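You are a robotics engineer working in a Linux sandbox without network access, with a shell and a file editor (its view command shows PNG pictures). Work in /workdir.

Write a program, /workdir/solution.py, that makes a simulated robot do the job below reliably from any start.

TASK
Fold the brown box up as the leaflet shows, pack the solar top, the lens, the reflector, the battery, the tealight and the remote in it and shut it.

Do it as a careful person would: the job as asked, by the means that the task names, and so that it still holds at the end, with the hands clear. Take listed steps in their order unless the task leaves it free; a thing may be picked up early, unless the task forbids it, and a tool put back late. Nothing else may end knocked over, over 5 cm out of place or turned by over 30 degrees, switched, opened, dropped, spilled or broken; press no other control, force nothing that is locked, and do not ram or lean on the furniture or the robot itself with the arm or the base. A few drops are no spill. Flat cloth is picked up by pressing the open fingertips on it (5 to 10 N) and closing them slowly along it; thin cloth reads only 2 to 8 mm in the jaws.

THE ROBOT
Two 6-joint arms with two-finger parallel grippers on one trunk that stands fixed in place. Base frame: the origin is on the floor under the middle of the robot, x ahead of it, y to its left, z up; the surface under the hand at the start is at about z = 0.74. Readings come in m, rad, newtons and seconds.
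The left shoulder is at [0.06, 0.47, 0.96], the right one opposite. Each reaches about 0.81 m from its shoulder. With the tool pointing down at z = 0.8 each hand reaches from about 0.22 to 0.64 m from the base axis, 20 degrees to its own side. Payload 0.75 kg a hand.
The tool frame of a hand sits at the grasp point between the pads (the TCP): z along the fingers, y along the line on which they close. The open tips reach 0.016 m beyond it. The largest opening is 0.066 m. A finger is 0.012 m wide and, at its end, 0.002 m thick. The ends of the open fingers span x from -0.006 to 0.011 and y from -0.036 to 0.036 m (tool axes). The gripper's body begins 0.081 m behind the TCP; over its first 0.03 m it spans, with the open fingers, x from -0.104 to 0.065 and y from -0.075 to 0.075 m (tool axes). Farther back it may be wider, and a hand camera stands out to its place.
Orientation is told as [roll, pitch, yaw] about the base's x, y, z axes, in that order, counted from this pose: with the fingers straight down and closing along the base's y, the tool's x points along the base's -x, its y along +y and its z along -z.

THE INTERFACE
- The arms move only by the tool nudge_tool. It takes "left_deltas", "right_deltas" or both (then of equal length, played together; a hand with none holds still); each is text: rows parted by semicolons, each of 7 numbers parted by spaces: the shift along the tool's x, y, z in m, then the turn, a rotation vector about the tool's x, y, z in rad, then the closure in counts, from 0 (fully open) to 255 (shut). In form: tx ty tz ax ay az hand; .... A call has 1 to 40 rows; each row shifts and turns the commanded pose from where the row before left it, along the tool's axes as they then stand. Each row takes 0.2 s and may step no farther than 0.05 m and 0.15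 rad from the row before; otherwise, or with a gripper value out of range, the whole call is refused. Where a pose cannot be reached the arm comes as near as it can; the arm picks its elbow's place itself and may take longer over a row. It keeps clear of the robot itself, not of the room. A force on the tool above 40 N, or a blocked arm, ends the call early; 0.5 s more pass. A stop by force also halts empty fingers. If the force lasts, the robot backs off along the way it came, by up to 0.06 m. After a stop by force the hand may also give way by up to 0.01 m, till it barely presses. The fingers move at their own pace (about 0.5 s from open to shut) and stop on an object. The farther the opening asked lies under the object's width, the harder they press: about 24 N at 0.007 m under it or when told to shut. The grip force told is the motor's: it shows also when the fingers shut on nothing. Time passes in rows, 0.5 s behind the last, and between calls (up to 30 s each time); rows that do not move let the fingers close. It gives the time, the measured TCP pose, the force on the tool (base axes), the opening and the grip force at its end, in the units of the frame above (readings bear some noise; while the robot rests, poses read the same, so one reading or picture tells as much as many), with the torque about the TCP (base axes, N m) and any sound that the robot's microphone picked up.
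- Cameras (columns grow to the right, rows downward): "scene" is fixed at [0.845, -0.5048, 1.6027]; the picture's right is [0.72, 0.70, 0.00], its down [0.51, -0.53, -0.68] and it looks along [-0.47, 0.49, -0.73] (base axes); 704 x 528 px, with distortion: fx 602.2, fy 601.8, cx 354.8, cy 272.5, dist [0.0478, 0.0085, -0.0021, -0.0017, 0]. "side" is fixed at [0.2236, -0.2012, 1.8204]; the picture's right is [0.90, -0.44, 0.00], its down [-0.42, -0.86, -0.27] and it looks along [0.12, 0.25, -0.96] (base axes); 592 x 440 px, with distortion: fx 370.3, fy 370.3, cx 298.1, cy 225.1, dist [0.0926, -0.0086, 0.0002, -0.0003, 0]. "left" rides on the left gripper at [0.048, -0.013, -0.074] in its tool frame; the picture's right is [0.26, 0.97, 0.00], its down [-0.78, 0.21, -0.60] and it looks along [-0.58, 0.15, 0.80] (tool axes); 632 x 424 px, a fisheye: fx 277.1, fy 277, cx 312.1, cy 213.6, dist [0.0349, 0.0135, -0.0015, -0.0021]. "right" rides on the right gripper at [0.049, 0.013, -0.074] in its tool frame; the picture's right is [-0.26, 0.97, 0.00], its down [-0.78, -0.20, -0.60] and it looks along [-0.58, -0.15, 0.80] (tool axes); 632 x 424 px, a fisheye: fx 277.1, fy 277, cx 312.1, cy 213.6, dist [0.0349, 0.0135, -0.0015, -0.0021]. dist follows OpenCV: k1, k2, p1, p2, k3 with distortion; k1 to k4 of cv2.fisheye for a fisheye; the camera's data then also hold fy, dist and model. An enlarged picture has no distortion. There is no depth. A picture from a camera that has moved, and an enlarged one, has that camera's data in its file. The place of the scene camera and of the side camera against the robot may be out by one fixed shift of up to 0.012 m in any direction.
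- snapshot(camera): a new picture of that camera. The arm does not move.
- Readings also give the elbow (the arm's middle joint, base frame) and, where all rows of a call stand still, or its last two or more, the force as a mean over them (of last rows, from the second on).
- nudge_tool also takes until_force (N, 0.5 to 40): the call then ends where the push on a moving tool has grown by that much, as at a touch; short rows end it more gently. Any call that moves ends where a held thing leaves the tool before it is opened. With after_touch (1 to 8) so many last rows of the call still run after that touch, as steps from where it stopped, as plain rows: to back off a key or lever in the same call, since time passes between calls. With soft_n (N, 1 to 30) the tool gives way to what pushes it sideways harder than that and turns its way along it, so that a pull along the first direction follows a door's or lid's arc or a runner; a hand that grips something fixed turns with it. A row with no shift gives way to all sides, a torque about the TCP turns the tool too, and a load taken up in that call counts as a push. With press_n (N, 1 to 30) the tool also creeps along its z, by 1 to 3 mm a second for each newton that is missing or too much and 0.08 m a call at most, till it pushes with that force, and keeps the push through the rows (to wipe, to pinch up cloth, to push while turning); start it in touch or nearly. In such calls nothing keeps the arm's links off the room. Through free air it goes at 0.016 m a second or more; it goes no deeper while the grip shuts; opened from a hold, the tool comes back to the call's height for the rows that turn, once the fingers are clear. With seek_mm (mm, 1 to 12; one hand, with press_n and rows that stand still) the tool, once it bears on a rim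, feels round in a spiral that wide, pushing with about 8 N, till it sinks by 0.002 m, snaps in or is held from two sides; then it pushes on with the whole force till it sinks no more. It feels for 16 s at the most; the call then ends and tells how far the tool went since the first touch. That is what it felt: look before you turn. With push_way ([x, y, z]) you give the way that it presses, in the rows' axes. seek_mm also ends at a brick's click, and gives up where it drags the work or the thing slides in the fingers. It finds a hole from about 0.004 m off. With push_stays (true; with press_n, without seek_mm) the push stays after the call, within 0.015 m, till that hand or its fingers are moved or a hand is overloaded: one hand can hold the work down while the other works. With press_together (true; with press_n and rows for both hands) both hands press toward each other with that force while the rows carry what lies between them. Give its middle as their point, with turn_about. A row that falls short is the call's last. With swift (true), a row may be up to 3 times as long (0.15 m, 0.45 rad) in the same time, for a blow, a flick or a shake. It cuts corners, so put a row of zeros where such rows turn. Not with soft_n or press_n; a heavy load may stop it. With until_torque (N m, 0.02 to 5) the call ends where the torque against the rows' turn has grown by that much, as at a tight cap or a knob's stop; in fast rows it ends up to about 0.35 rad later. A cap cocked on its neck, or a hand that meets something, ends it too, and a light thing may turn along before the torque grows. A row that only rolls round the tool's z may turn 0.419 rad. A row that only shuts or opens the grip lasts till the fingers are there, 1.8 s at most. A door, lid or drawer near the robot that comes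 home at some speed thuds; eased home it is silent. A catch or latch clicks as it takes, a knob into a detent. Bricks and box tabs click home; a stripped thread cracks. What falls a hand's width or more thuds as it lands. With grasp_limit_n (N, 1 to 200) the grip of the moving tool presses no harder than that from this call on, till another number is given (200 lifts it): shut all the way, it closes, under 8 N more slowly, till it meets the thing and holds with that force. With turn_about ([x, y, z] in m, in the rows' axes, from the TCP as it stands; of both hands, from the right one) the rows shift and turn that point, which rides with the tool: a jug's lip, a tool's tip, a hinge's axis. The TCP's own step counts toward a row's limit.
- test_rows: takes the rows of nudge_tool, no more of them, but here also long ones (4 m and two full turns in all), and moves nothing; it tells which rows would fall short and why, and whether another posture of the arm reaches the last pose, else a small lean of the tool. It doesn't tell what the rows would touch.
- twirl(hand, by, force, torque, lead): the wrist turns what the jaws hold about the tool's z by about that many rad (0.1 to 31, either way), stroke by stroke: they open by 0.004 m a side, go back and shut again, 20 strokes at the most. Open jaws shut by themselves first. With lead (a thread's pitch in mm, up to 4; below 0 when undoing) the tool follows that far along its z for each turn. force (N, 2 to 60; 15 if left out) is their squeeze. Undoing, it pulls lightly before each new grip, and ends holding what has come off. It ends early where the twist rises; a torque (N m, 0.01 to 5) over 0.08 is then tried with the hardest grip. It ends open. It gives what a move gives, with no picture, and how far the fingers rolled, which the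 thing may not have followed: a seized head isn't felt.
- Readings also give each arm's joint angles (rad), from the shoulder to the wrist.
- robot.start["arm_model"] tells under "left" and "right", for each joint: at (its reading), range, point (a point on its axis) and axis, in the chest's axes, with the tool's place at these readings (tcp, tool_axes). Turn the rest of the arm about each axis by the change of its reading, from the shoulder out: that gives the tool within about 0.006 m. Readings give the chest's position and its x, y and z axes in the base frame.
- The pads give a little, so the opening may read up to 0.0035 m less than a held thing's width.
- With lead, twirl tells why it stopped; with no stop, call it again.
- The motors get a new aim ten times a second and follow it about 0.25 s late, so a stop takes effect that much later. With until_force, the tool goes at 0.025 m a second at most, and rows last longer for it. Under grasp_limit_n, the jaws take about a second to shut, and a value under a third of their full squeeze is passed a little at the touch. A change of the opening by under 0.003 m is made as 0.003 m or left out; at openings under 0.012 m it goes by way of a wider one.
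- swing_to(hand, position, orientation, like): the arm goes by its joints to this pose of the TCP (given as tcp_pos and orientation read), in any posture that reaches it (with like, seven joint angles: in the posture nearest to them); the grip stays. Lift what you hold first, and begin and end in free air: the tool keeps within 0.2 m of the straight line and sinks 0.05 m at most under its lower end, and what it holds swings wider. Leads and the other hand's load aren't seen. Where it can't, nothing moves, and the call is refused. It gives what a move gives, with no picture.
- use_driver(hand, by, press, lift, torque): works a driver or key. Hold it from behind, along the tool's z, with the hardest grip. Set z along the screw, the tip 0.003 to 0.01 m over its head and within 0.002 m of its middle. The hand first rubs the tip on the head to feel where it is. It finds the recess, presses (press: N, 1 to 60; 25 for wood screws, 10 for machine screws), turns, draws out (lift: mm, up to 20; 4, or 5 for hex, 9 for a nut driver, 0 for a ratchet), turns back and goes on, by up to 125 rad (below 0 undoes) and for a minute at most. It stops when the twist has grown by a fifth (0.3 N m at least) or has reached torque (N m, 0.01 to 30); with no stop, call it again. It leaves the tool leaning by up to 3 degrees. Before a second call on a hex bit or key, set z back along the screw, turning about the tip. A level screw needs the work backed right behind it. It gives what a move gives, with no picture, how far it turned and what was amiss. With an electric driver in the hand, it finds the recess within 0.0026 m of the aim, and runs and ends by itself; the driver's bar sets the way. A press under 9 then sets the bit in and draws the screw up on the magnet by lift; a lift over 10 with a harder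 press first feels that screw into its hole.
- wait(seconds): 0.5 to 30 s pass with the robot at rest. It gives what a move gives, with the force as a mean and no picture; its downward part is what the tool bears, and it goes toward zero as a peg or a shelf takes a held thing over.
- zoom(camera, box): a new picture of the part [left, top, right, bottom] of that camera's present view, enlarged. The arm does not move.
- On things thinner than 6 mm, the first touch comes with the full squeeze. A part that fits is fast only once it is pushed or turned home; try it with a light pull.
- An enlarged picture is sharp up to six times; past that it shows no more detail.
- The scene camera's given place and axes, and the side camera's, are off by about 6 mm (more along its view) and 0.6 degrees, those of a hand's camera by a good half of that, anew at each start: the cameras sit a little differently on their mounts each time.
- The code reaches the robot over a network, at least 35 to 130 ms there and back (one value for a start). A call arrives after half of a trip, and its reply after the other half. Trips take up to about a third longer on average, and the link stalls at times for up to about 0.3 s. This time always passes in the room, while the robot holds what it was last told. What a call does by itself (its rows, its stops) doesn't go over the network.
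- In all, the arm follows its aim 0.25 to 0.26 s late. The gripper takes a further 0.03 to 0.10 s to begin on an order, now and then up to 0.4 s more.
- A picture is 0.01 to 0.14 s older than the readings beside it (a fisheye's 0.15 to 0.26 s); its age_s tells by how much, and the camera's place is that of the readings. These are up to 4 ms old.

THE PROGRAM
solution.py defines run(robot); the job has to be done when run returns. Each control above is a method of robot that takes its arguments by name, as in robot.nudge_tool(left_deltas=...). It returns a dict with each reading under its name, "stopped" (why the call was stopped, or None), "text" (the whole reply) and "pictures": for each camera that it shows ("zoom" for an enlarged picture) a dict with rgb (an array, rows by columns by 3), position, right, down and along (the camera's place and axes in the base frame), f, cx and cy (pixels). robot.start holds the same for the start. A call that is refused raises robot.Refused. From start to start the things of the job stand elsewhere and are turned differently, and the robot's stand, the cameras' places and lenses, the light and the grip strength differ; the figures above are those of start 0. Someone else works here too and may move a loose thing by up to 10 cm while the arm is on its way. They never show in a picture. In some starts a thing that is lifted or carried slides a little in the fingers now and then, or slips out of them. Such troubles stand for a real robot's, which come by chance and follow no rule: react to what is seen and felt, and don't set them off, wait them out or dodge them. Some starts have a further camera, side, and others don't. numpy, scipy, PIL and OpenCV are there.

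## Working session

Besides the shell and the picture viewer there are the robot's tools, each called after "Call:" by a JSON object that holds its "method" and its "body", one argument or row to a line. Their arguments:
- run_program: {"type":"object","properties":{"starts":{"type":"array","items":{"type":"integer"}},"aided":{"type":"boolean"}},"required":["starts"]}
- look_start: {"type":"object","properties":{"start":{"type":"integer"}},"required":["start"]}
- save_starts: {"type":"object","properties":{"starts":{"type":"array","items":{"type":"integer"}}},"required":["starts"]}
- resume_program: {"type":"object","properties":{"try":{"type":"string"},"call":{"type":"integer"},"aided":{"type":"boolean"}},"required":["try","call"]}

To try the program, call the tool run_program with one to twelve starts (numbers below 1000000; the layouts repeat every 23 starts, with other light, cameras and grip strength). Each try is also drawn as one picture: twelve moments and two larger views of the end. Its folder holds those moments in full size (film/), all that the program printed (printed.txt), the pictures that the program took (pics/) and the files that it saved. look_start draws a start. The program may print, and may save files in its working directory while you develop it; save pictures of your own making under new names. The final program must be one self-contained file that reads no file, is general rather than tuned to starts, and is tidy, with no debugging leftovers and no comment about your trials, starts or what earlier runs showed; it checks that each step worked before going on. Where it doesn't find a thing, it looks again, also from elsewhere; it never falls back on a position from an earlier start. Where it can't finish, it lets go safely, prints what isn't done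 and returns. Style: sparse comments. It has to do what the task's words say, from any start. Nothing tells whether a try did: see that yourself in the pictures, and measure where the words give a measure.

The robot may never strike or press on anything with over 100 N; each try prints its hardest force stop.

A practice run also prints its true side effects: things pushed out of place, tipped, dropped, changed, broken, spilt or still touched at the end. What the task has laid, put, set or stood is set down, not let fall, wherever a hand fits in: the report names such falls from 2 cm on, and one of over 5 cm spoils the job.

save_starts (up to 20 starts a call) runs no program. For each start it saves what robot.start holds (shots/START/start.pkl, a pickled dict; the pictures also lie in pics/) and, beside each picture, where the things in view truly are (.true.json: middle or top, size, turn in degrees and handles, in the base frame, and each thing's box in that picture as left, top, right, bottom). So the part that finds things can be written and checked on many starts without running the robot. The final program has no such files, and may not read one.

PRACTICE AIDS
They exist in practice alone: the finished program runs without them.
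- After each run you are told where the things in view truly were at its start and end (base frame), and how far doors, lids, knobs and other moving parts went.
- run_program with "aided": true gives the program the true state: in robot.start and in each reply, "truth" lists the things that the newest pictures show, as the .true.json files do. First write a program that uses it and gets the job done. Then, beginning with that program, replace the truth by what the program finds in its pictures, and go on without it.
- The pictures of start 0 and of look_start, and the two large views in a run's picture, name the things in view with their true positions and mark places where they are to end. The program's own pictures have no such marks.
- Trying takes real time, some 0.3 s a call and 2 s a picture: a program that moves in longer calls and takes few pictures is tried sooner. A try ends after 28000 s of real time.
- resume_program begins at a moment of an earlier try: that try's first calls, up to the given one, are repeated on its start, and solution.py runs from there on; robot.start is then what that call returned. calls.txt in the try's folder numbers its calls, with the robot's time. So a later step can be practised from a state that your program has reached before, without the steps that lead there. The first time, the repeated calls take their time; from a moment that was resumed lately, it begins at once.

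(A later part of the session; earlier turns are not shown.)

Call:
{"method": "run_program", "body": {
  "starts": [134,135,136,137,138,139,140,141,142,143,144,145]
}}

```text
start 134: the program ran to its end; ended at 1807 s after 827 calls; force stops 0; side effects: none; picture: runs/087_start134/film.png
truly, at the start (base frame, m): brown box middle [0.385, -0.004, 0.741], turned 150.0 degrees; solar top middle [0.267, 0.247, 0.75], turned 6.0 degrees; brown box inside top [0.384, -0.006, 0.743], turned 150.0 degrees; lens middle [0.28, 0.361, 0.751], turned 3.0 degrees; reflector middle [0.354, 0.29, 0.752], turned 27.0 degrees; battery middle [0.398, 0.394, 0.748], turned -16.0 degrees; tealight middle [0.509, 0.231, 0.753], turned 15.0 degrees; remote middle [0.483, 0.357, 0.748], turned 11.0 degrees; brown box right side middle [0.275, 0.06, 0.741], turned to 0.0 degrees (shut 90.0, open 0.0); brown box right back ear middle [0.209, -0.055, 0.741], turned to 0.0 degrees (shut 90.0, open 0.0); brown box back wall middle [0.319, -0.119, 0.741], turned to -0.0 degrees (shut 90.0, open 0.0); brown box right front ear middle [0.341, 0.174, 0.741], turned to -0.0 degrees (shut 90.0, open 0.0); brown box front wall middle [0.451, 0.11, 0.741], turned to -0.0 degrees (shut 90.0, open 0.0); brown box wall top middle [0.466, 0.135, 0.741], turned to -0.0 degrees (shut 90.0, open 0.0); brown box left side middle [0.495, -0.068, 0.741], turned to 0.0 degrees (shut 90.0, open 0.0); brown box inner wall middle [0.48, 0.16, 0.741], turned to 0.0 degrees (shut 90.0, open 0.0)
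truly, at the end (base frame, m): brown box middle [0.41, 0.202, 0.741], turned 179.0 degrees; solar top middle [0.447, 0.14, 0.753], turned 20.0 degrees; lens middle [0.37, 0.144, 0.754], turned -73.0 degrees; reflector middle [0.449, 0.197, 0.755], turned 11.0 degrees; battery middle [0.372, 0.206, 0.751], turned -91.0 degrees; tealight middle [0.371, 0.258, 0.756], turned -32.0 degrees; remote middle [0.451, 0.259, 0.751], turned -92.0 degrees; brown box right side middle [0.309, 0.203, 0.767], turned to 90.2 degrees (shut 90.0, open 0.0); brown box right lid wing middle [0.317, 0.2, 0.772], turned to 100.1 degrees (shut 90.0, open 0.0); brown box wall top middle [0.411, 0.306, 0.793], turned to 87.5 degrees (shut 90.0, open 0.0); brown box lid flap middle [0.411, 0.297, 0.771], turned to 87.2 degrees (shut 90.0, open 0.0); brown box inner wall middle [0.411, 0.302, 0.768], turned to 91.7 degrees (shut 90.0, open 0.0); brown box front wall middle [0.411, 0.309, 0.767], turned to 89.4 degrees (shut 90.0, open 0.0); brown box lid middle [0.41, 0.195, 0.792], turned to 92.5 degrees (shut 90.0, open 0.0); brown box right back ear middle [0.336, 0.099, 0.767], turned to 89.5 degrees (shut 90.0, open 0.0); brown box left front ear middle [0.484, 0.305, 0.767], turned to 89.6 degrees (shut 90.0, open 0.0)
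truly, parts that move: brown box right side turns from 90 (shut) to 0 (open) degrees: 0 at the start, -0.1 to 152.5 on the way, 90.2 at the end; brown box right back ear turns from 90 (shut) to 0 (open) degrees: 0 at the start, -50.7 to 153.8 on the way, 89.5 at the end; brown box back wall turns from 90 (shut) to 0 (open) degrees: -0 at the start, -3.1 to 90.5 on the way, 87.6 at the end; brown box right front ear turns from 90 (shut) to 0 (open) degrees: -0 at the start, -50.7 to 154.6 on the way, 89.6 at the end; brown box front wall turns from 90 (shut) to 0 (open) degrees: -0 at the start, -0.1 to 90.7 on the way, 89.4 at the end; brown box wall top turns from 90 (shut) to 0 (open) degrees: -0 at the start, -0 to 98.3 on the way, 87.5 at the end; brown box left side turns from 90 (shut) to 0 (open) degrees: 0 at the start, 0 to 141.4 on the way, 89.1 at the end; brown box inner wall turns from 90 (shut) to 0 (open) degrees: 0 at the start, -0.1 to 110.3 on the way, 91.7 at the end
The box is folded, packed and shut.

start 135: the program ran to its end; ended at 1797 s after 833 calls; force stops 2, the hardest at 40 N; side effects: none; picture: runs/087_start135/film.png
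truly, at the start (base frame, m): brown box middle [0.433, -0.095, 0.741], turned 167.0 degrees; solar top middle [0.335, 0.221, 0.75], turned 26.0 degrees; brown box inside top [0.432, -0.097, 0.743], turned 167.0 degrees; lens middle [0.365, 0.314, 0.751], turned 1.0 degrees; reflector middle [0.485, 0.199, 0.752], turned 24.0 degrees; battery middle [0.445, 0.293, 0.748], turned -27.0 degrees; tealight middle [0.559, 0.229, 0.753], turned 34.0 degrees; remote middle [0.471, 0.384, 0.748], turned 10.0 degrees; brown box right side middle [0.309, -0.068, 0.741], turned to 0.0 degrees (shut 90.0, open 0.0); brown box right front ear middle [0.338, 0.062, 0.741], turned to -0.0 degrees (shut 90.0, open 0.0); brown box right back ear middle [0.28, -0.196, 0.741], turned to 0.0 degrees (shut 90.0, open 0.0); brown box front wall middle [0.462, 0.034, 0.741], turned to -0.0 degrees (shut 90.0, open 0.0); brown box wall top middle [0.468, 0.062, 0.741], turned to -0.0 degrees (shut 90.0, open 0.0); brown box inner wall middle [0.474, 0.09, 0.741], turned to 0.0 degrees (shut 90.0, open 0.0); brown box back wall middle [0.404, -0.224, 0.741], turned to -0.0 degrees (shut 90.0, open 0.0); brown box left side middle [0.557, -0.123, 0.741], turned to 0.0 degrees (shut 90.0, open 0.0)
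truly, at the end (base frame, m): brown box middle [0.405, 0.191, 0.741], turned 180.0 degrees; solar top middle [0.446, 0.127, 0.753], turned 11.0 degrees; brown box inside top [0.405, 0.189, 0.743], turned 180.0 degrees; lens middle [0.365, 0.12, 0.754], turned -32.0 degrees; reflector middle [0.447, 0.179, 0.755], turned 8.0 degrees; battery middle [0.366, 0.186, 0.751], turned -89.0 degrees; tealight middle [0.368, 0.242, 0.756], turned -11.0 degrees; remote middle [0.446, 0.241, 0.751], turned -91.0 degrees; brown box right front ear middle [0.333, 0.295, 0.767], turned to 89.6 degrees (shut 90.0, open 0.0); brown box right lid wing middle [0.31, 0.188, 0.773], turned to 94.3 degrees (shut 90.0, open 0.0); brown box right side middle [0.304, 0.191, 0.767], turned to 90.2 degrees (shut 90.0, open 0.0); brown box wall top middle [0.405, 0.295, 0.793], turned to 89.2 degrees (shut 90.0, open 0.0); brown box lid flap middle [0.405, 0.286, 0.772], turned to 87.5 degrees (shut 90.0, open 0.0); brown box inner wall middle [0.405, 0.291, 0.768], turned to 90.0 degrees (shut 90.0, open 0.0); brown box front wall middle [0.405, 0.298, 0.767], turned to 89.4 degrees (shut 90.0, open 0.0); brown box lid middle [0.405, 0.184, 0.793], turned to 92.2 degrees (shut 90.0, open 0.0)
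truly, parts that move: brown box right side turns from 90 (shut) to 0 (open) degrees: 0 at the start, 0 to 158.7 on the way, 90.2 at the end; brown box right front ear turns from 90 (shut) to 0 (open) degrees: -0 at the start, -71.3 to 157.8 on the way, 89.6 at the end; brown box right back ear turns from 90 (shut) to 0 (open) degrees: 0 at the start, -71.2 to 156 on the way, 89.5 at the end; brown box front wall turns from 90 (shut) to 0 (open) degrees: -0 at the start, -0.1 to 90.6 on the way, 89.4 at the end; brown box wall top turns from 90 (shut) to 0 (open) degrees: -0 at the start, -0 to 98.4 on the way, 89.2 at the end; brown box inner wall turns from 90 (shut) to 0 (open) degrees: 0 at the start, 0 to 109.7 on the way, 90 at the end; brown box back wall turns from 90 (shut) to 0 (open) degrees: -0 at the start, -3.2 to 90.5 on the way, 87.5 at the end; brown box left side turns from 90 (shut) to 0 (open) degrees: 0 at the start, 0 to 158.8 on the way, 90.3 at the end
The box is folded, packed and shut.

start 136: the program ran to its end; ended at 1904 s after 890 calls; force stops 0; side effects: none; picture: runs/087_start136/film.png
truly, at the start (base frame, m): brown box middle [0.412, -0.072, 0.741], turned -167.0 degrees; solar top middle [0.313, 0.221, 0.75], turned 11.0 degrees; brown box inside top [0.413, -0.074, 0.743], turned -167.0 degrees; lens middle [0.338, 0.363, 0.751], turned 26.0 degrees; reflector middle [0.406, 0.254, 0.752], turned 40.0 degrees; battery middle [0.443, 0.38, 0.748], turned 11.0 degrees; tealight middle [0.555, 0.27, 0.753], turned 35.0 degrees; remote middle [0.528, 0.387, 0.748], turned 20.0 degrees; brown box right front ear middle [0.259, 0.029, 0.741], turned to -0.0 degrees (shut 90.0, open 0.0); brown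 box right side middle [0.288, -0.1, 0.741], turned to 0.0 degrees (shut 90.0, open 0.0); brown box front wall middle [0.383, 0.057, 0.741], turned to -0.0 degrees (shut 90.0, open 0.0); brown box wall top middle [0.377, 0.085, 0.741], turned to -0.0 degrees (shut 90.0, open 0.0); brown box inner wall middle [0.371, 0.113, 0.741], turned to 0.0 degrees (shut 90.0, open 0.0); brown box right back ear middle [0.317, -0.228, 0.741], turned to 0.0 degrees (shut 90.0, open 0.0); stock carton middle [0.485, 0.695, 0.765], turned -91.0 degrees; brown box back wall middle [0.441, -0.201, 0.741], turned to -0.0 degrees (shut 90.0, open 0.0)
truly, at the end (base frame, m): brown box middle [0.408, 0.192, 0.741], turned 180.0 degrees; solar top middle [0.447, 0.127, 0.753], turned -5.0 degrees; brown box inside top [0.408, 0.191, 0.743], turned 180.0 degrees; lens middle [0.365, 0.13, 0.754], turned -19.0 degrees; reflector middle [0.448, 0.189, 0.755], turned -20.0 degrees; battery middle [0.37, 0.195, 0.751], turned -92.0 degrees; tealight middle [0.371, 0.251, 0.756], turned -10.0 degrees; remote middle [0.448, 0.248, 0.751], turned -90.0 degrees; brown box right front ear middle [0.337, 0.296, 0.767], turned to 89.6 degrees (shut 90.0, open 0.0); brown box right side middle [0.307, 0.193, 0.767], turned to 90.4 degrees (shut 90.0, open 0.0); brown box right lid wing middle [0.314, 0.189, 0.771], turned to 97.5 degrees (shut 90.0, open 0.0); brown box wall top middle [0.409, 0.296, 0.793], turned to 87.8 degrees (shut 90.0, open 0.0); brown box lid flap middle [0.409, 0.288, 0.768], turned to 86.5 degrees (shut 90.0, open 0.0); brown box inner wall middle [0.409, 0.292, 0.768], turned to 91.3 degrees (shut 90.0, open 0.0); brown box lid middle [0.408, 0.185, 0.791], turned to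 93.2 degrees (shut 90.0, open 0.0); brown box front wall middle [0.409, 0.299, 0.767], turned to 89.4 degrees (shut 90.0, open 0.0)
truly, parts that move: brown box right front ear turns from 90 (shut) to 0 (open) degrees: -0 at the start, -73.9 to 159.5 on the way, 89.6 at the end; brown box right side turns from 90 (shut) to 0 (open) degrees: 0 at the start, -0.1 to 159.5 on the way, 90.4 at the end; brown box front wall turns from 90 (shut) to 0 (open) degrees: -0 at the start, -0.1 to 90.6 on the way, 89.4 at the end; brown box wall top turns from 90 (shut) to 0 (open) degrees: -0 at the start, -0 to 98.5 on the way, 87.8 at the end; brown box inner wall turns from 90 (shut) to 0 (open) degrees: 0 at the start, 0 to 110.9 on the way, 91.3 at the end; brown box right back ear turns from 90 (shut) to 0 (open) degrees: 0 at the start, -73.9 to 158.7 on the way, 89.5 at the end; brown box back wall turns from 90 (shut) to 0 (open) degrees: -0 at the start, -3.2 to 90.5 on the way, 87.6 at the end; brown box right lid wing turns from 90 (shut) to 0 (open) degrees: 0 at the start, 0 to 172 on the way, 97.5 at the end
The box is folded, packed and shut.

start 137: the program ran to its end; ended at 1781 s after 851 calls; force stops 2, the hardest at 40 N; side effects: none; picture: runs/087_start137/film.png
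truly, at the start (base frame, m): brown box middle [0.4, -0.038, 0.741], turned 157.0 degrees; solar top middle [0.334, 0.222, 0.75], turned 29.0 degrees; brown box inside top [0.4, -0.039, 0.743], turned 157.0 degrees; lens middle [0.371, 0.37, 0.751], turned 21.0 degrees; reflector middle [0.466, 0.24, 0.752], turned 1.0 degrees; battery middle [0.459, 0.325, 0.748], turned -17.0 degrees; tealight middle [0.596, 0.247, 0.753], turned 20.0 degrees; remote middle [0.552, 0.358, 0.748], turned -2.0 degrees; brown box right side middle [0.283, 0.012, 0.741], turned to 0.0 degrees (shut 90.0, open 0.0); brown box right back ear middle [0.232, -0.109, 0.741], turned to 0.0 degrees (shut 90.0, open 0.0); brown box right front ear middle [0.336, 0.134, 0.741], turned to 0.0 degrees (shut 90.0, open 0.0); brown box back wall middle [0.348, -0.159, 0.741], turned to -0.0 degrees (shut 90.0, open 0.0); brown box front wall middle [0.452, 0.084, 0.741], turned to -0.0 degrees (shut 90.0, open 0.0); brown box wall top middle [0.464, 0.111, 0.741], turned to -0.0 degrees (shut 90.0, open 0.0); brown box inner wall middle [0.475, 0.137, 0.741], turned to 0.0 degrees (shut 90.0, open 0.0); brown box left side middle [0.517, -0.088, 0.741], turned to 0.0 degrees (shut 90.0, open 0.0)
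truly, at the end (base frame, m): brown box middle [0.402, 0.199, 0.741], turned 180.0 degrees; solar top middle [0.442, 0.144, 0.753], turned 13.0 degrees; brown box inside top [0.402, 0.198, 0.743], turned 180.0 degrees; lens middle [0.36, 0.138, 0.754], turned -24.0 degrees; reflector middle [0.442, 0.194, 0.755], turned -14.0 degrees; battery middle [0.361, 0.201, 0.751], turned -90.0 degrees; tealight middle [0.362, 0.249, 0.756], turned -25.0 degrees; remote middle [0.443, 0.254, 0.751], turned -88.0 degrees; brown box right front ear middle [0.33, 0.303, 0.767], turned to 89.6 degrees (shut 90.0, open 0.0); brown box right side middle [0.301, 0.2, 0.767], turned to 90.2 degrees (shut 90.0, open 0.0); brown box right lid wing middle [0.308, 0.196, 0.772], turned to 98.3 degrees (shut 90.0, open 0.0); brown box wall top middle [0.403, 0.303, 0.793], turned to 89.0 degrees (shut 90.0, open 0.0); brown box lid flap middle [0.403, 0.295, 0.771], turned to 87.2 degrees (shut 90.0, open 0.0); brown box inner wall middle [0.403, 0.299, 0.768], turned to 90.2 degrees (shut 90.0, open 0.0); brown box front wall middle [0.403, 0.306, 0.767], turned to 89.4 degrees (shut 90.0, open 0.0); brown box lid middle [0.402, 0.192, 0.792], turned to 92.5 degrees (shut 90.0, open 0.0)
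truly, parts that move: brown box right side turns from 90 (shut) to 0 (open) degrees: 0 at the start, -0.1 to 157.4 on the way, 90.2 at the end; brown box right back ear turns from 90 (shut) to 0 (open) degrees: 0 at the start, -67.5 to 156.4 on the way, 89.5 at the end; brown box right front ear turns from 90 (shut) to 0 (open) degrees: 0 at the start, -67.5 to 157.2 on the way, 89.6 at the end; brown box back wall turns from 90 (shut) to 0 (open) degrees: -0 at the start, -3.1 to 90.5 on the way, 87.6 at the end; brown box front wall turns from 90 (shut) to 0 (open) degrees: -0 at the start, -0.1 to 90.6 on the way, 89.4 at the end; brown box wall top turns from 90 (shut) to 0 (open) degrees: -0 at the start, -0 to 98.5 on the way, 89 at the end; brown box inner wall turns from 90 (shut) to 0 (open) degrees: 0 at the start, 0 to 109.6 on the way, 90.2 at the end; brown box left side turns from 90 (shut) to 0 (open) degrees: 0 at the start, 0 to 151.7 on the way, 90.1 at the end
The box is folded, packed and shut.

start 138: the program ran to its end; ended at 1801 s after 829 calls; force stops 4, the hardest at 40 N; side effects: spares box lid is still touched; picture: runs/087_start138/film.png
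truly, at the start (base frame, m): brown box middle [0.43, -0.061, 0.741], turned 153.0 degrees; solar top middle [0.338, 0.207, 0.75], turned 3.0 degrees; brown box inside top [0.429, -0.063, 0.743], turned 153.0 degrees; lens middle [0.348, 0.302, 0.751], turned -2.0 degrees; reflector middle [0.427, 0.265, 0.752], turned -17.0 degrees; battery middle [0.442, 0.379, 0.748], turned 27.0 degrees; tealight middle [0.549, 0.189, 0.753], turned -6.0 degrees; remote middle [0.527, 0.342, 0.748], turned 18.0 degrees; brown box right side middle [0.317, -0.003, 0.741], turned to 0.0 degrees (shut 90.0, open 0.0); brown box right back ear middle [0.256, -0.12, 0.741], turned to 0.0 degrees (shut 90.0, open 0.0); brown box right front ear middle [0.378, 0.115, 0.741], turned to -0.0 degrees (shut 90.0, open 0.0); brown box back wall middle [0.369, -0.179, 0.741], turned to -0.0 degrees (shut 90.0, open 0.0); brown box front wall middle [0.491, 0.056, 0.741], turned to -0.0 degrees (shut 90.0, open 0.0); brown box wall top middle [0.504, 0.082, 0.741], turned to -0.0 degrees (shut 90.0, open 0.0); stock carton middle [0.485, 0.695, 0.765], turned -91.0 degrees; brown box right lid wing middle [0.205, -0.24, 0.741], turned to 0.0 degrees (shut 90.0, open 0.0)
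truly, at the end (base frame, m): brown box middle [0.38, 0.343, 0.744], turned 123.0 degrees; solar top middle [0.344, 0.279, 0.757], turned -62.0 degrees; brown box inside top [0.378, 0.342, 0.746], turned 123.0 degrees; lens middle [0.288, 0.373, 0.755], turned -88.0 degrees; reflector middle [0.391, 0.31, 0.759], turned -89.0 degrees; battery middle [0.352, 0.389, 0.753], turned 34.0 degrees; tealight middle [0.397, 0.419, 0.757], turned -90.0 degrees; remote middle [0.446, 0.352, 0.754], turned -145.0 degrees; brown box lid flap middle [0.341, 0.325, 0.968], turned to 56.6 degrees (shut 90.0, open 0.0); brown box lid middle [0.291, 0.29, 0.872], turned to 71.1 degrees (shut 90.0, open 0.0); brown box right lid wing middle [0.256, 0.38, 0.864], turned to 95.8 degrees (shut 90.0, open 0.0); brown box left lid wing middle [0.359, 0.221, 0.869], turned to 98.3 degrees (shut 90.0, open 0.0); brown box right back ear middle [0.253, 0.349, 0.768], turned to 89.7 degrees (shut 90.0, open 0.0); brown box back wall middle [0.274, 0.275, 0.761], turned to 42.3 degrees (shut 90.0, open 0.0); brown box left back ear middle [0.332, 0.226, 0.772], turned to 88.4 degrees (shut 90.0, open 0.0); brown box right side middle [0.324, 0.429, 0.767], turned to 89.8 degrees (shut 90.0, open 0.0)
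truly, parts that move: brown box right side turns from 90 (shut) to 0 (open) degrees: 0 at the start, 0 to 152.9 on the way, 89.8 at the end; brown box right back ear turns from 90 (shut) to 0 (open) degrees: 0 at the start, -52.5 to 152.3 on the way, 89.7 at the end; brown box right front ear turns from 90 (shut) to 0 (open) degrees: -0 at the start, -52.5 to 152.8 on the way, 89.6 at the end; brown box back wall turns from 90 (shut) to 0 (open) degrees: -0 at the start, -3.1 to 90.5 on the way, 42.3 at the end; brown box front wall turns from 90 (shut) to 0 (open) degrees: -0 at the start, -0.1 to 90.5 on the way, 89.5 at the end; brown box wall top turns from 90 (shut) to 0 (open) degrees: -0 at the start, -0 to 98.3 on the way, 94.4 at the end; brown box right lid wing turns from 90 (shut) to 0 (open) degrees: 0 at the start, 0 to 172 on the way, 95.8 at the end; brown box left lid wing turns from 90 (shut) to 0 (open) degrees: 0 at the start, 0 to 171.8 on the way, 98.3 at the end
While shutting the lid: the lid is jammed
While shutting the lid: the lid is jammed
Stopped: a hand met something on its way. Not done: shut the lid

start 139: the program ran to its end; ended at 1788 s after 828 calls; force stops 0; side effects: none; picture: runs/087_start139/film.png
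truly, at the start (base frame, m): brown box middle [0.404, -0.033, 0.741], turned 162.0 degrees; solar top middle [0.32, 0.233, 0.75], turned -7.0 degrees; brown box inside top [0.403, -0.035, 0.743], turned 162.0 degrees; lens middle [0.318, 0.318, 0.751], turned 26.0 degrees; reflector middle [0.452, 0.25, 0.752], turned 11.0 degrees; battery middle [0.46, 0.328, 0.748], turned 43.0 degrees; tealight middle [0.58, 0.251, 0.753], turned 3.0 degrees; remote middle [0.56, 0.304, 0.748], turned 3.0 degrees; brown box right side middle [0.283, 0.007, 0.741], turned to 0.0 degrees (shut 90.0, open 0.0); brown box right front ear middle [0.325, 0.132, 0.741], turned to -0.0 degrees (shut 90.0, open 0.0); brown box right back ear middle [0.242, -0.118, 0.741], turned to 0.0 degrees (shut 90.0, open 0.0); brown box front wall middle [0.445, 0.092, 0.741], turned to -0.0 degrees (shut 90.0, open 0.0); brown box back wall middle [0.362, -0.159, 0.741], turned to -0.0 degrees (shut 90.0, open 0.0); brown box wall top middle [0.454, 0.12, 0.741], turned to -0.0 degrees (shut 90.0, open 0.0); brown box inner wall middle [0.463, 0.147, 0.741], turned to 0.0 degrees (shut 90.0, open 0.0); stock carton middle [0.485, 0.645, 0.765], turned -91.0 degrees
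truly, at the end (base frame, m): brown box middle [0.41, 0.201, 0.741], turned 179.0 degrees; solar top middle [0.451, 0.136, 0.753], turned -24.0 degrees; brown box inside top [0.41, 0.2, 0.743], turned 179.0 degrees; lens middle [0.367, 0.136, 0.754], turned -7.0 degrees; reflector middle [0.449, 0.191, 0.755], turned -49.0 degrees; battery middle [0.369, 0.198, 0.751], turned 88.0 degrees; tealight middle [0.374, 0.252, 0.756], turned -29.0 degrees; remote middle [0.454, 0.251, 0.751], turned -91.0 degrees; brown box right lid wing middle [0.314, 0.2, 0.772], turned to 93.8 degrees (shut 90.0, open 0.0); brown box right side middle [0.309, 0.203, 0.767], turned to 90.0 degrees (shut 90.0, open 0.0); brown box right front ear middle [0.34, 0.306, 0.767], turned to 89.6 degrees (shut 90.0, open 0.0); brown box wall top middle [0.412, 0.305, 0.793], turned to 86.5 degrees (shut 90.0, open 0.0); brown box lid flap middle [0.412, 0.297, 0.772], turned to 87.3 degrees (shut 90.0, open 0.0); brown box lid middle [0.41, 0.194, 0.793], turned to 92.3 degrees (shut 90.0, open 0.0); brown box inner wall middle [0.412, 0.301, 0.768], turned to 92.7 degrees (shut 90.0, open 0.0); brown box front wall middle [0.412, 0.308, 0.767], turned to 89.4 degrees (shut 90.0, open 0.0)
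truly, parts that move: brown box right side turns from 90 (shut) to 0 (open) degrees: 0 at the start, -0.1 to 153.3 on the way, 90 at the end; brown box right front ear turns from 90 (shut) to 0 (open) degrees: -0 at the start, -53.8 to 156.2 on the way, 89.6 at the end; brown box right back ear turns from 90 (shut) to 0 (open) degrees: 0 at the start, -53.8 to 154.7 on the way, 89.5 at the end; brown box front wall turns from 90 (shut) to 0 (open) degrees: -0 at the start, -0.1 to 90.5 on the way, 89.4 at the end; brown box back wall turns from 90 (shut) to 0 (open) degrees: -0 at the start, -3.2 to 90.5 on the way, 87.5 at the end; brown box wall top turns from 90 (shut) to 0 (open) degrees: -0 at the start, -0 to 98.3 on the way, 86.5 at the end; brown box inner wall turns from 90 (shut) to 0 (open) degrees: 0 at the start, 0 to 110.7 on the way, 92.7 at the end; brown box lid flap turns from 90 (shut) to 0 (open) degrees: 0 at the start, 0 to 107.1 on the way, 87.3 at the end
The box is folded, packed and shut.

start 140: the program ran to its end; ended at 1818 s after 833 calls; force stops 0; side effects: none; picture: runs/087_start140/film.png
truly, at the start (base frame, m): brown box middle [0.413, -0.043, 0.741], turned 154.0 degrees; solar top middle [0.316, 0.235, 0.75], turned -12.0 degrees; brown box inside top [0.412, -0.044, 0.743], turned 154.0 degrees; lens middle [0.386, 0.327, 0.751], turned -12.0 degrees; reflector middle [0.482, 0.218, 0.752], turned -16.0 degrees; battery middle [0.477, 0.318, 0.748], turned 11.0 degrees; tealight middle [0.582, 0.234, 0.753], turned 1.0 degrees; remote middle [0.608, 0.325, 0.748], turned 36.0 degrees; brown box right side middle [0.298, 0.013, 0.741], turned to 0.0 degrees (shut 90.0, open 0.0); brown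 box back wall middle [0.355, -0.162, 0.741], turned to -0.0 degrees (shut 90.0, open 0.0); brown box right back ear middle [0.241, -0.106, 0.741], turned to 0.0 degrees (shut 90.0, open 0.0); brown box front wall middle [0.47, 0.076, 0.741], turned to -0.0 degrees (shut 90.0, open 0.0); brown box right front ear middle [0.356, 0.132, 0.741], turned to -0.0 degrees (shut 90.0, open 0.0); brown box left side middle [0.527, -0.098, 0.741], turned to 0.0 degrees (shut 90.0, open 0.0); brown box wall top middle [0.483, 0.102, 0.741], turned to -0.0 degrees (shut 90.0, open 0.0); brown box left back ear middle [0.469, -0.217, 0.741], turned to 0.0 degrees (shut 90.0, open 0.0)
truly, at the end (base frame, m): brown box middle [0.403, 0.189, 0.741], turned 180.0 degrees; solar top middle [0.447, 0.126, 0.753], turned -13.0 degrees; brown box inside top [0.403, 0.188, 0.743], turned 180.0 degrees; lens middle [0.363, 0.126, 0.754], turned -43.0 degrees; reflector middle [0.447, 0.182, 0.755], turned -31.0 degrees; battery middle [0.365, 0.191, 0.751], turned -91.0 degrees; tealight middle [0.366, 0.243, 0.756], turned -44.0 degrees; remote middle [0.447, 0.242, 0.751], turned -90.0 degrees; brown box right front ear middle [0.332, 0.294, 0.767], turned to 89.6 degrees (shut 90.0, open 0.0); brown box right side middle [0.301, 0.19, 0.767], turned to 90.1 degrees (shut 90.0, open 0.0); brown box right lid wing middle [0.308, 0.187, 0.772], turned to 97.0 degrees (shut 90.0, open 0.0); brown box wall top middle [0.404, 0.293, 0.793], turned to 88.6 degrees (shut 90.0, open 0.0); brown box lid flap middle [0.404, 0.285, 0.771], turned to 87.2 degrees (shut 90.0, open 0.0); brown box inner wall middle [0.404, 0.289, 0.768], turned to 90.6 degrees (shut 90.0, open 0.0); brown box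 front wall middle [0.404, 0.296, 0.767], turned to 89.4 degrees (shut 90.0, open 0.0); brown box lid middle [0.403, 0.182, 0.792], turned to 92.5 degrees (shut 90.0, open 0.0)
truly, parts that move: brown box right side turns from 90 (shut) to 0 (open) degrees: 0 at the start, 0 to 156.3 on the way, 90.1 at the end; brown box back wall turns from 90 (shut) to 0 (open) degrees: -0 at the start, -3.2 to 90.5 on the way, 87.6 at the end; brown box right back ear turns from 90 (shut) to 0 (open) degrees: 0 at the start, -63.6 to 155.8 on the way, 89.5 at the end; brown box front wall turns from 90 (shut) to 0 (open) degrees: -0 at the start, -0.1 to 90.5 on the way, 89.4 at the end; brown box right front ear turns from 90 (shut) to 0 (open) degrees: -0 at the start, -63.6 to 156.2 on the way, 89.6 at the end; brown box left side turns from 90 (shut) to 0 (open) degrees: 0 at the start, 0 to 159.2 on the way, 90.5 at the end; brown box wall top turns from 90 (shut) to 0 (open) degrees: -0 at the start, -0 to 98.5 on the way, 88.6 at the end; brown box left back ear turns from 90 (shut) to 0 (open) degrees: 0 at the start, -72.6 to 152.3 on the way, 89.5 at the end
The box is folded, packed and shut.

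start 141: the program ran to its end; ended at 1744 s after 822 calls; force stops 0; side effects: none; picture: runs/087_start141/film.png
truly, at the start (base frame, m): brown box middle [0.403, -0.064, 0.741], turned -177.0 degrees; solar top middle [0.312, 0.228, 0.75], turned -22.0 degrees; brown box inside top [0.403, -0.066, 0.743], turned -177.0 degrees; lens middle [0.35, 0.311, 0.751], turned 19.0 degrees; reflector middle [0.471, 0.265, 0.752], turned -4.0 degrees; battery middle [0.436, 0.352, 0.748], turned -3.0 degrees; tealight middle [0.536, 0.235, 0.753], turned -18.0 degrees; remote middle [0.564, 0.397, 0.748], turned 53.0 degrees; brown box right side middle [0.276, -0.071, 0.741], turned to 0.0 degrees (shut 90.0, open 0.0); brown box right front ear middle [0.27, 0.062, 0.741], turned to -0.0 degrees (shut 90.0, open 0.0); brown box front wall middle [0.397, 0.068, 0.741], turned to -0.0 degrees (shut 90.0, open 0.0); brown box wall top middle [0.395, 0.097, 0.741], turned to -0.0 degrees (shut 90.0, open 0.0); brown box inner wall middle [0.394, 0.125, 0.741], turned to 0.0 degrees (shut 90.0, open 0.0); brown box right back ear middle [0.283, -0.202, 0.741], turned to 0.0 degrees (shut 90.0, open 0.0); brown box back wall middle [0.41, -0.196, 0.741], turned to -0.0 degrees (shut 90.0, open 0.0); brown box left side middle [0.53, -0.058, 0.741], turned to 0.0 degrees (shut 90.0, open 0.0)
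truly, at the end (base frame, m): brown box middle [0.406, 0.201, 0.741], turned 178.0 degrees; solar top middle [0.444, 0.138, 0.753], turned -24.0 degrees; brown box inside top [0.406, 0.199, 0.743], turned 178.0 degrees; lens middle [0.361, 0.14, 0.754], turned -13.0 degrees; reflector middle [0.442, 0.191, 0.755], turned -37.0 degrees; battery middle [0.365, 0.202, 0.751], turned -92.0 degrees; tealight middle [0.369, 0.254, 0.756], turned -65.0 degrees; remote middle [0.447, 0.254, 0.751], turned -92.0 degrees; brown box right side middle [0.304, 0.205, 0.767], turned to 90.3 degrees (shut 90.0, open 0.0); brown box right lid wing middle [0.311, 0.201, 0.772], turned to 95.9 degrees (shut 90.0, open 0.0); brown box wall top middle [0.409, 0.305, 0.793], turned to 89.4 degrees (shut 90.0, open 0.0); brown box lid flap middle [0.409, 0.296, 0.77], turned to 86.9 degrees (shut 90.0, open 0.0); brown box inner wall middle [0.409, 0.301, 0.768], turned to 89.8 degrees (shut 90.0, open 0.0); brown box lid middle [0.405, 0.194, 0.792], turned to 92.8 degrees (shut 90.0, open 0.0); brown box front wall middle [0.41, 0.308, 0.767], turned to 89.4 degrees (shut 90.0, open 0.0); brown box right back ear middle [0.329, 0.1, 0.767], turned to 89.7 degrees (shut 90.0, open 0.0)
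truly, parts that move: brown box right side turns from 90 (shut) to 0 (open) degrees: 0 at the start, -0.1 to 158.6 on the way, 90.3 at the end; brown box right front ear turns from 90 (shut) to 0 (open) degrees: -0 at the start, -70.8 to 156.3 on the way, 89.6 at the end; brown box front wall turns from 90 (shut) to 0 (open) degrees: -0 at the start, -0.1 to 90.6 on the way, 89.4 at the end; brown box wall top turns from 90 (shut) to 0 (open) degrees: -0 at the start, -0 to 98.3 on the way, 89.4 at the end; brown box inner wall turns from 90 (shut) to 0 (open) degrees: 0 at the start, -0.1 to 110 on the way, 89.8 at the end; brown box right back ear turns from 90 (shut) to 0 (open) degrees: 0 at the start, -70.8 to 156.2 on the way, 89.7 at the end; brown box back wall turns from 90 (shut) to 0 (open) degrees: -0 at the start, -3.2 to 90.5 on the way, 87.6 at the end; brown box left side turns from 90 (shut) to 0 (open) degrees: 0 at the start, 0 to 144.7 on the way, 89.2 at the end
The box is folded, packed and shut.

start 142: the program ran to its end; ended at 1732 s after 813 calls; force stops 0; side effects: none; picture: runs/087_start142/film.png
truly, at the start (base frame, m): brown box middle [0.381, -0.029, 0.741], turned 173.0 degrees; solar top middle [0.349, 0.234, 0.75], turned -2.0 degrees; brown box inside top [0.381, -0.031, 0.743], turned 173.0 degrees; lens middle [0.334, 0.333, 0.751], turned 40.0 degrees; reflector middle [0.468, 0.237, 0.752], turned -1.0 degrees; battery middle [0.45, 0.347, 0.748], turned -2.0 degrees; tealight middle [0.568, 0.197, 0.753], turned 24.0 degrees; remote middle [0.603, 0.297, 0.748], turned 49.0 degrees; brown box right side middle [0.255, -0.013, 0.741], turned to 0.0 degrees (shut 90.0, open 0.0); brown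 box right front ear middle [0.272, 0.118, 0.741], turned to -0.0 degrees (shut 90.0, open 0.0); brown box front wall middle [0.398, 0.102, 0.741], turned to -0.0 degrees (shut 90.0, open 0.0); brown box wall top middle [0.401, 0.131, 0.741], turned to -0.0 degrees (shut 90.0, open 0.0); brown box right back ear middle [0.238, -0.144, 0.741], turned to 0.0 degrees (shut 90.0, open 0.0); brown box inner wall middle [0.405, 0.159, 0.741], turned to 0.0 degrees (shut 90.0, open 0.0); brown box back wall middle [0.364, -0.161, 0.741], turned to -0.0 degrees (shut 90.0, open 0.0); brown box left side middle [0.507, -0.045, 0.741], turned to 0.0 degrees (shut 90.0, open 0.0)
truly, at the end (base frame, m): brown box middle [0.399, 0.201, 0.741], turned 178.0 degrees; solar top middle [0.439, 0.14, 0.753], turned -18.0 degrees; brown box inside top [0.399, 0.2, 0.743], turned 178.0 degrees; lens middle [0.358, 0.139, 0.754], turned 8.0 degrees; reflector middle [0.439, 0.193, 0.755], turned -19.0 degrees; battery middle [0.36, 0.203, 0.751], turned -91.0 degrees; tealight middle [0.361, 0.256, 0.756], turned -8.0 degrees; remote middle [0.443, 0.256, 0.751], turned -92.0 degrees; brown box right side middle [0.297, 0.204, 0.767], turned to 89.2 degrees (shut 90.0, open 0.0); brown box right lid wing middle [0.305, 0.201, 0.773], turned to 98.7 degrees (shut 90.0, open 0.0); brown box wall top middle [0.402, 0.305, 0.793], turned to 88.9 degrees (shut 90.0, open 0.0); brown box lid flap middle [0.402, 0.296, 0.772], turned to 87.4 degrees (shut 90.0, open 0.0); brown box lid middle [0.399, 0.194, 0.793], turned to 92.3 degrees (shut 90.0, open 0.0); brown box inner wall middle [0.402, 0.301, 0.768], turned to 90.3 degrees (shut 90.0, open 0.0); brown box front wall middle [0.402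, 0.308, 0.767], turned to 89.4 degrees (shut 90.0, open 0.0); brown box right back ear middle [0.322, 0.1, 0.767], turned to 89.4 degrees (shut 90.0, open 0.0)
truly, parts that move: brown box right side turns from 90 (shut) to 0 (open) degrees: 0 at the start, -0.1 to 145.5 on the way, 89.2 at the end; brown box right front ear turns from 90 (shut) to 0 (open) degrees: -0 at the start, -25.9 to 151.7 on the way, 89.6 at the end; brown box front wall turns from 90 (shut) to 0 (open) degrees: -0 at the start, -0.1 to 90.6 on the way, 89.4 at the end; brown box wall top turns from 90 (shut) to 0 (open) degrees: -0 at the start, -0 to 98.4 on the way, 88.9 at the end; brown box right back ear turns from 90 (shut) to 0 (open) degrees: 0 at the start, -25.9 to 151.6 on the way, 89.4 at the end; brown box inner wall turns from 90 (shut) to 0 (open) degrees: 0 at the start, 0 to 110.5 on the way, 90.3 at the end; brown box back wall turns from 90 (shut) to 0 (open) degrees: -0 at the start, -3.2 to 90.5 on the way, 87.6 at the end; brown box left side turns from 90 (shut) to 0 (open) degrees: 0 at the start, 0 to 159.2 on the way, 90.7 at the end
The box is folded, packed and shut.

start 143: the program ran to its end; ended at 1933 s after 883 calls; force stops 0; side effects: none; picture: runs/087_start143/film.png
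truly, at the start (base frame, m): brown box middle [0.388, -0.116, 0.741], turned 167.0 degrees; solar top middle [0.323, 0.207, 0.75], turned 24.0 degrees; brown box inside top [0.388, -0.118, 0.743], turned 167.0 degrees; lens middle [0.356, 0.328, 0.751], turned -28.0 degrees; reflector middle [0.426, 0.242, 0.752], turned 21.0 degrees; battery middle [0.451, 0.31, 0.748], turned 18.0 degrees; tealight middle [0.53, 0.269, 0.753], turned 23.0 degrees; remote middle [0.484, 0.376, 0.748], turned 19.0 degrees; brown box right front ear middle [0.294, 0.041, 0.741], turned to -0.0 degrees (shut 90.0, open 0.0); brown box front wall middle [0.418, 0.013, 0.741], turned to -0.0 degrees (shut 90.0, open 0.0); brown box wall top middle [0.424, 0.041, 0.741], turned to -0.0 degrees (shut 90.0, open 0.0); brown box inner wall middle [0.431, 0.068, 0.741], turned to 0.0 degrees (shut 90.0, open 0.0); brown box right side middle [0.264, -0.088, 0.741], turned to 0.0 degrees (shut 90.0, open 0.0); brown box left front ear middle [0.542, -0.016, 0.741], turned to -0.0 degrees (shut 90.0, open 0.0); brown box left side middle [0.512, -0.145, 0.741], turned to 0.0 degrees (shut 90.0, open 0.0); brown box right back ear middle [0.235, -0.216, 0.741], turned to 0.0 degrees (shut 90.0, open 0.0)
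truly, at the end (base frame, m): brown box middle [0.406, 0.191, 0.741], turned 178.0 degrees; solar top middle [0.443, 0.133, 0.753], turned 7.0 degrees; brown box inside top [0.406, 0.189, 0.743], turned 178.0 degrees; lens middle [0.364, 0.131, 0.754], turned -75.0 degrees; reflector middle [0.447, 0.185, 0.755], turned -27.0 degrees; battery middle [0.371, 0.197, 0.751], turned -91.0 degrees; tealight middle [0.371, 0.247, 0.756], turned -24.0 degrees; remote middle [0.448, 0.244, 0.751], turned 87.0 degrees; brown box right front ear middle [0.338, 0.297, 0.767], turned to 89.6 degrees (shut 90.0, open 0.0); brown box right side middle [0.305, 0.194, 0.767], turned to 90.4 degrees (shut 90.0, open 0.0); brown box right lid wing middle [0.312, 0.19, 0.772], turned to 97.3 degrees (shut 90.0, open 0.0); brown box wall top middle [0.41, 0.294, 0.793], turned to 86.4 degrees (shut 90.0, open 0.0); brown box lid flap middle [0.41, 0.286, 0.77], turned to 87.1 degrees (shut 90.0, open 0.0); brown box inner wall middle [0.41, 0.29, 0.768], turned to 92.8 degrees (shut 90.0, open 0.0); brown box lid middle [0.406, 0.184, 0.792], turned to 92.6 degrees (shut 90.0, open 0.0); brown box front wall middle [0.41, 0.297, 0.767], turned to 89.5 degrees (shut 90.0, open 0.0)
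truly, parts that move: brown box right front ear turns from 90 (shut) to 0 (open) degrees: -0 at the start, -71.3 to 155.1 on the way, 89.6 at the end; brown box front wall turns from 90 (shut) to 0 (open) degrees: -0 at the start, -0.1 to 90.5 on the way, 89.5 at the end; brown box wall top turns from 90 (shut) to 0 (open) degrees: -0 at the start, -0 to 98.5 on the way, 86.4 at the end; brown box inner wall turns from 90 (shut) to 0 (open) degrees: 0 at the start, 0 to 109.8 on the way, 92.8 at the end; brown box right side turns from 90 (shut) to 0 (open) degrees: 0 at the start, -0.1 to 158.7 on the way, 90.4 at the end; brown box left front ear turns from 90 (shut) to 0 (open) degrees: -0 at the start, -61.3 to 158.2 on the way, 89.6 at the end; brown box left side turns from 90 (shut) to 0 (open) degrees: 0 at the start, 0 to 155.5 on the way, 90.4 at the end; brown box right back ear turns from 90 (shut) to 0 (open) degrees: 0 at the start, -71.2 to 154.2 on the way, 89.5 at the end
The box is folded, packed and shut.

start 144: the program ran to its end; ended at 1800 s after 850 calls; force stops 1, the hardest at 40 N; side effects: none; picture: runs/087_start144/film.png
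truly, at the start (base frame, m): brown box middle [0.434, -0.053, 0.741], turned -154.0 degrees; solar top middle [0.353, 0.225, 0.75], turned 29.0 degrees; brown box inside top [0.435, -0.054, 0.743], turned -154.0 degrees; lens middle [0.348, 0.354, 0.751], turned 23.0 degrees; reflector middle [0.466, 0.218, 0.752], turned 12.0 degrees; battery middle [0.453, 0.402, 0.748], turned 21.0 degrees; tealight middle [0.535, 0.268, 0.753], turned -5.0 degrees; remote middle [0.545, 0.345, 0.748], turned 27.0 degrees; brown box right front ear middle [0.262, 0.01, 0.741], turned to -0.0 degrees (shut 90.0, open 0.0); brown box front wall middle [0.376, 0.066, 0.741], turned to -0.0 degrees (shut 90.0, open 0.0); brown box wall top middle [0.364, 0.092, 0.741], turned to -0.0 degrees (shut 90.0, open 0.0); brown box right side middle [0.32, -0.109, 0.741], turned to 0.0 degrees (shut 90.0, open 0.0); brown box inner wall middle [0.351, 0.118, 0.741], turned to 0.0 degrees (shut 90.0, open 0.0); brown box left front ear middle [0.49, 0.122, 0.741], turned to -0.0 degrees (shut 90.0, open 0.0); brown box right back ear middle [0.378, -0.227, 0.741], turned to 0.0 degrees (shut 90.0, open 0.0); brown box left side middle [0.549, 0.003, 0.741], turned to 0.0 degrees (shut 90.0, open 0.0)
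truly, at the end (base frame, m): brown box middle [0.4, 0.19, 0.741], turned 179.0 degrees; solar top middle [0.438, 0.128, 0.753], turned 13.0 degrees; brown box inside top [0.4, 0.188, 0.743], turned 179.0 degrees; lens middle [0.361, 0.131, 0.754], turned -23.0 degrees; reflector middle [0.438, 0.184, 0.755], turned -4.0 degrees; battery middle [0.361, 0.189, 0.751], turned -90.0 degrees; tealight middle [0.362, 0.246, 0.756], turned -51.0 degrees; remote middle [0.441, 0.244, 0.751], turned -92.0 degrees; brown box right front ear middle [0.33, 0.294, 0.767], turned to 89.6 degrees (shut 90.0, open 0.0); brown box right side middle [0.299, 0.191, 0.767], turned to 90.1 degrees (shut 90.0, open 0.0); brown box right lid wing middle [0.304, 0.187, 0.771], turned to 93.9 degrees (shut 90.0, open 0.0); brown box wall top middle [0.402, 0.293, 0.792], turned to 94.0 degrees (shut 90.0, open 0.0); brown box lid flap middle [0.402, 0.285, 0.769], turned to 86.6 degrees (shut 90.0, open 0.0); brown box inner wall middle [0.402, 0.289, 0.767], turned to 85.2 degrees (shut 90.0, open 0.0); brown box lid middle [0.4, 0.183, 0.791], turned to 93.2 degrees (shut 90.0, open 0.0); brown box front wall middle [0.402, 0.297, 0.767], turned to 89.5 degrees (shut 90.0, open 0.0)
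truly, parts that move: brown box right front ear turns from 90 (shut) to 0 (open) degrees: -0 at the start, -70.2 to 158.5 on the way, 89.6 at the end; brown box front wall turns from 90 (shut) to 0 (open) degrees: -0 at the start, -0.1 to 90.6 on the way, 89.5 at the end; brown box wall top turns from 90 (shut) to 0 (open) degrees: -0 at the start, -0 to 98.4 on the way, 94 at the end; brown box right side turns from 90 (shut) to 0 (open) degrees: 0 at the start, 0 to 158.4 on the way, 90.1 at the end; brown box inner wall turns from 90 (shut) to 0 (open) degrees: 0 at the start, 0 to 110.7 on the way, 85.2 at the end; brown box left front ear turns from 90 (shut) to 0 (open) degrees: -0 at the start, -70.4 to 158.3 on the way, 89.6 at the end; brown box right back ear turns from 90 (shut) to 0 (open) degrees: 0 at the start, -70.2 to 156.4 on the way, 89.5 at the end; brown box left side turns from 90 (shut) to 0 (open) degrees: 0 at the start, 0 to 158.5 on the way, 90.7 at the end
The box is folded, packed and shut.

start 145: the program ran to its end; ended at 1694 s after 775 calls; force stops 0; side effects: none; picture: runs/087_start145/film.png
truly, at the start (base frame, m): brown box middle [0.462, -0.051, 0.741], turned -179.0 degrees; solar top middle [0.328, 0.237, 0.75], turned 12.0 degrees; brown box inside top [0.462, -0.053, 0.743], turned -179.0 degrees; lens middle [0.311, 0.319, 0.751], turned 13.0 degrees; reflector middle [0.423, 0.219, 0.752], turned 0.0 degrees; battery middle [0.46, 0.361, 0.748], turned 7.0 degrees; tealight middle [0.532, 0.234, 0.753], turned 45.0 degrees; remote middle [0.632, 0.242, 0.748], turned 14.0 degrees; brown box right side middle [0.335, -0.054, 0.741], turned to 0.0 degrees (shut 90.0, open 0.0); brown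 box right front ear middle [0.332, 0.079, 0.741], turned to -0.0 degrees (shut 90.0, open 0.0); brown box front wall middle [0.459, 0.081, 0.741], turned to -0.0 degrees (shut 90.0, open 0.0); brown box wall top middle [0.459, 0.11, 0.741], turned to -0.0 degrees (shut 90.0, open 0.0); brown box right back ear middle [0.337, -0.185, 0.741], turned to 0.0 degrees (shut 90.0, open 0.0); brown box inner wall middle [0.458, 0.138, 0.741], turned to 0.0 degrees (shut 90.0, open 0.0); brown box back wall middle [0.464, -0.184, 0.741], turned to -0.0 degrees (shut 90.0, open 0.0); brown box left side middle [0.589, -0.049, 0.741], turned to 0.0 degrees (shut 90.0, open 0.0)
truly, at the end (base frame, m): brown box middle [0.416, 0.201, 0.741], turned 178.0 degrees; solar top middle [0.454, 0.138, 0.753], turned 9.0 degrees; brown box inside top [0.416, 0.2, 0.743], turned 178.0 degrees; lens middle [0.375, 0.137, 0.754], turned -35.0 degrees; reflector middle [0.456, 0.191, 0.755], turned -47.0 degrees; battery middle [0.377, 0.202, 0.751], turned -93.0 degrees; tealight middle [0.38, 0.252, 0.756], turned -2.0 degrees; remote middle [0.46, 0.251, 0.751], turned -91.0 degrees; brown box right front ear middle [0.348, 0.308, 0.767], turned to 89.6 degrees (shut 90.0, open 0.0); brown box right side middle [0.314, 0.206, 0.767], turned to 90.0 degrees (shut 90.0, open 0.0); brown box right lid wing middle [0.321, 0.202, 0.772], turned to 96.7 degrees (shut 90.0, open 0.0); brown box wall top middle [0.42, 0.305, 0.793], turned to 86.2 degrees (shut 90.0, open 0.0); brown box lid flap middle [0.42, 0.297, 0.771], turned to 87.2 degrees (shut 90.0, open 0.0); brown box inner wall middle [0.42, 0.301, 0.768], turned to 93.0 degrees (shut 90.0, open 0.0); brown box lid middle [0.416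, 0.194, 0.792], turned to 92.5 degrees (shut 90.0, open 0.0); brown box front wall middle [0.42, 0.308, 0.767], turned to 89.5 degrees (shut 90.0, open 0.0)
truly, parts that move: brown box right side turns from 90 (shut) to 0 (open) degrees: 0 at the start, -0.1 to 153.9 on the way, 90 at the end; brown box right front ear turns from 90 (shut) to 0 (open) degrees: -0 at the start, -55.9 to 154.5 on the way, 89.6 at the end; brown box front wall turns from 90 (shut) to 0 (open) degrees: -0 at the start, -0.1 to 90.5 on the way, 89.5 at the end; brown box wall top turns from 90 (shut) to 0 (open) degrees: -0 at the start, -0 to 98.3 on the way, 86.2 at the end; brown box right back ear turns from 90 (shut) to 0 (open) degrees: 0 at the start, -55.9 to 154 on the way, 89.5 at the end; brown box inner wall turns from 90 (shut) to 0 (open) degrees: 0 at the start, 0 to 109.8 on the way, 93 at the end; brown box back wall turns from 90 (shut) to 0 (open) degrees: -0 at the start, -3.1 to 90.5 on the way, 87.6 at the end; brown box left side turns from 90 (shut) to 0 (open) degrees: 0 at the start, 0 to 157.4 on the way, 90.1 at the end
The box is folded, packed and shut.
```

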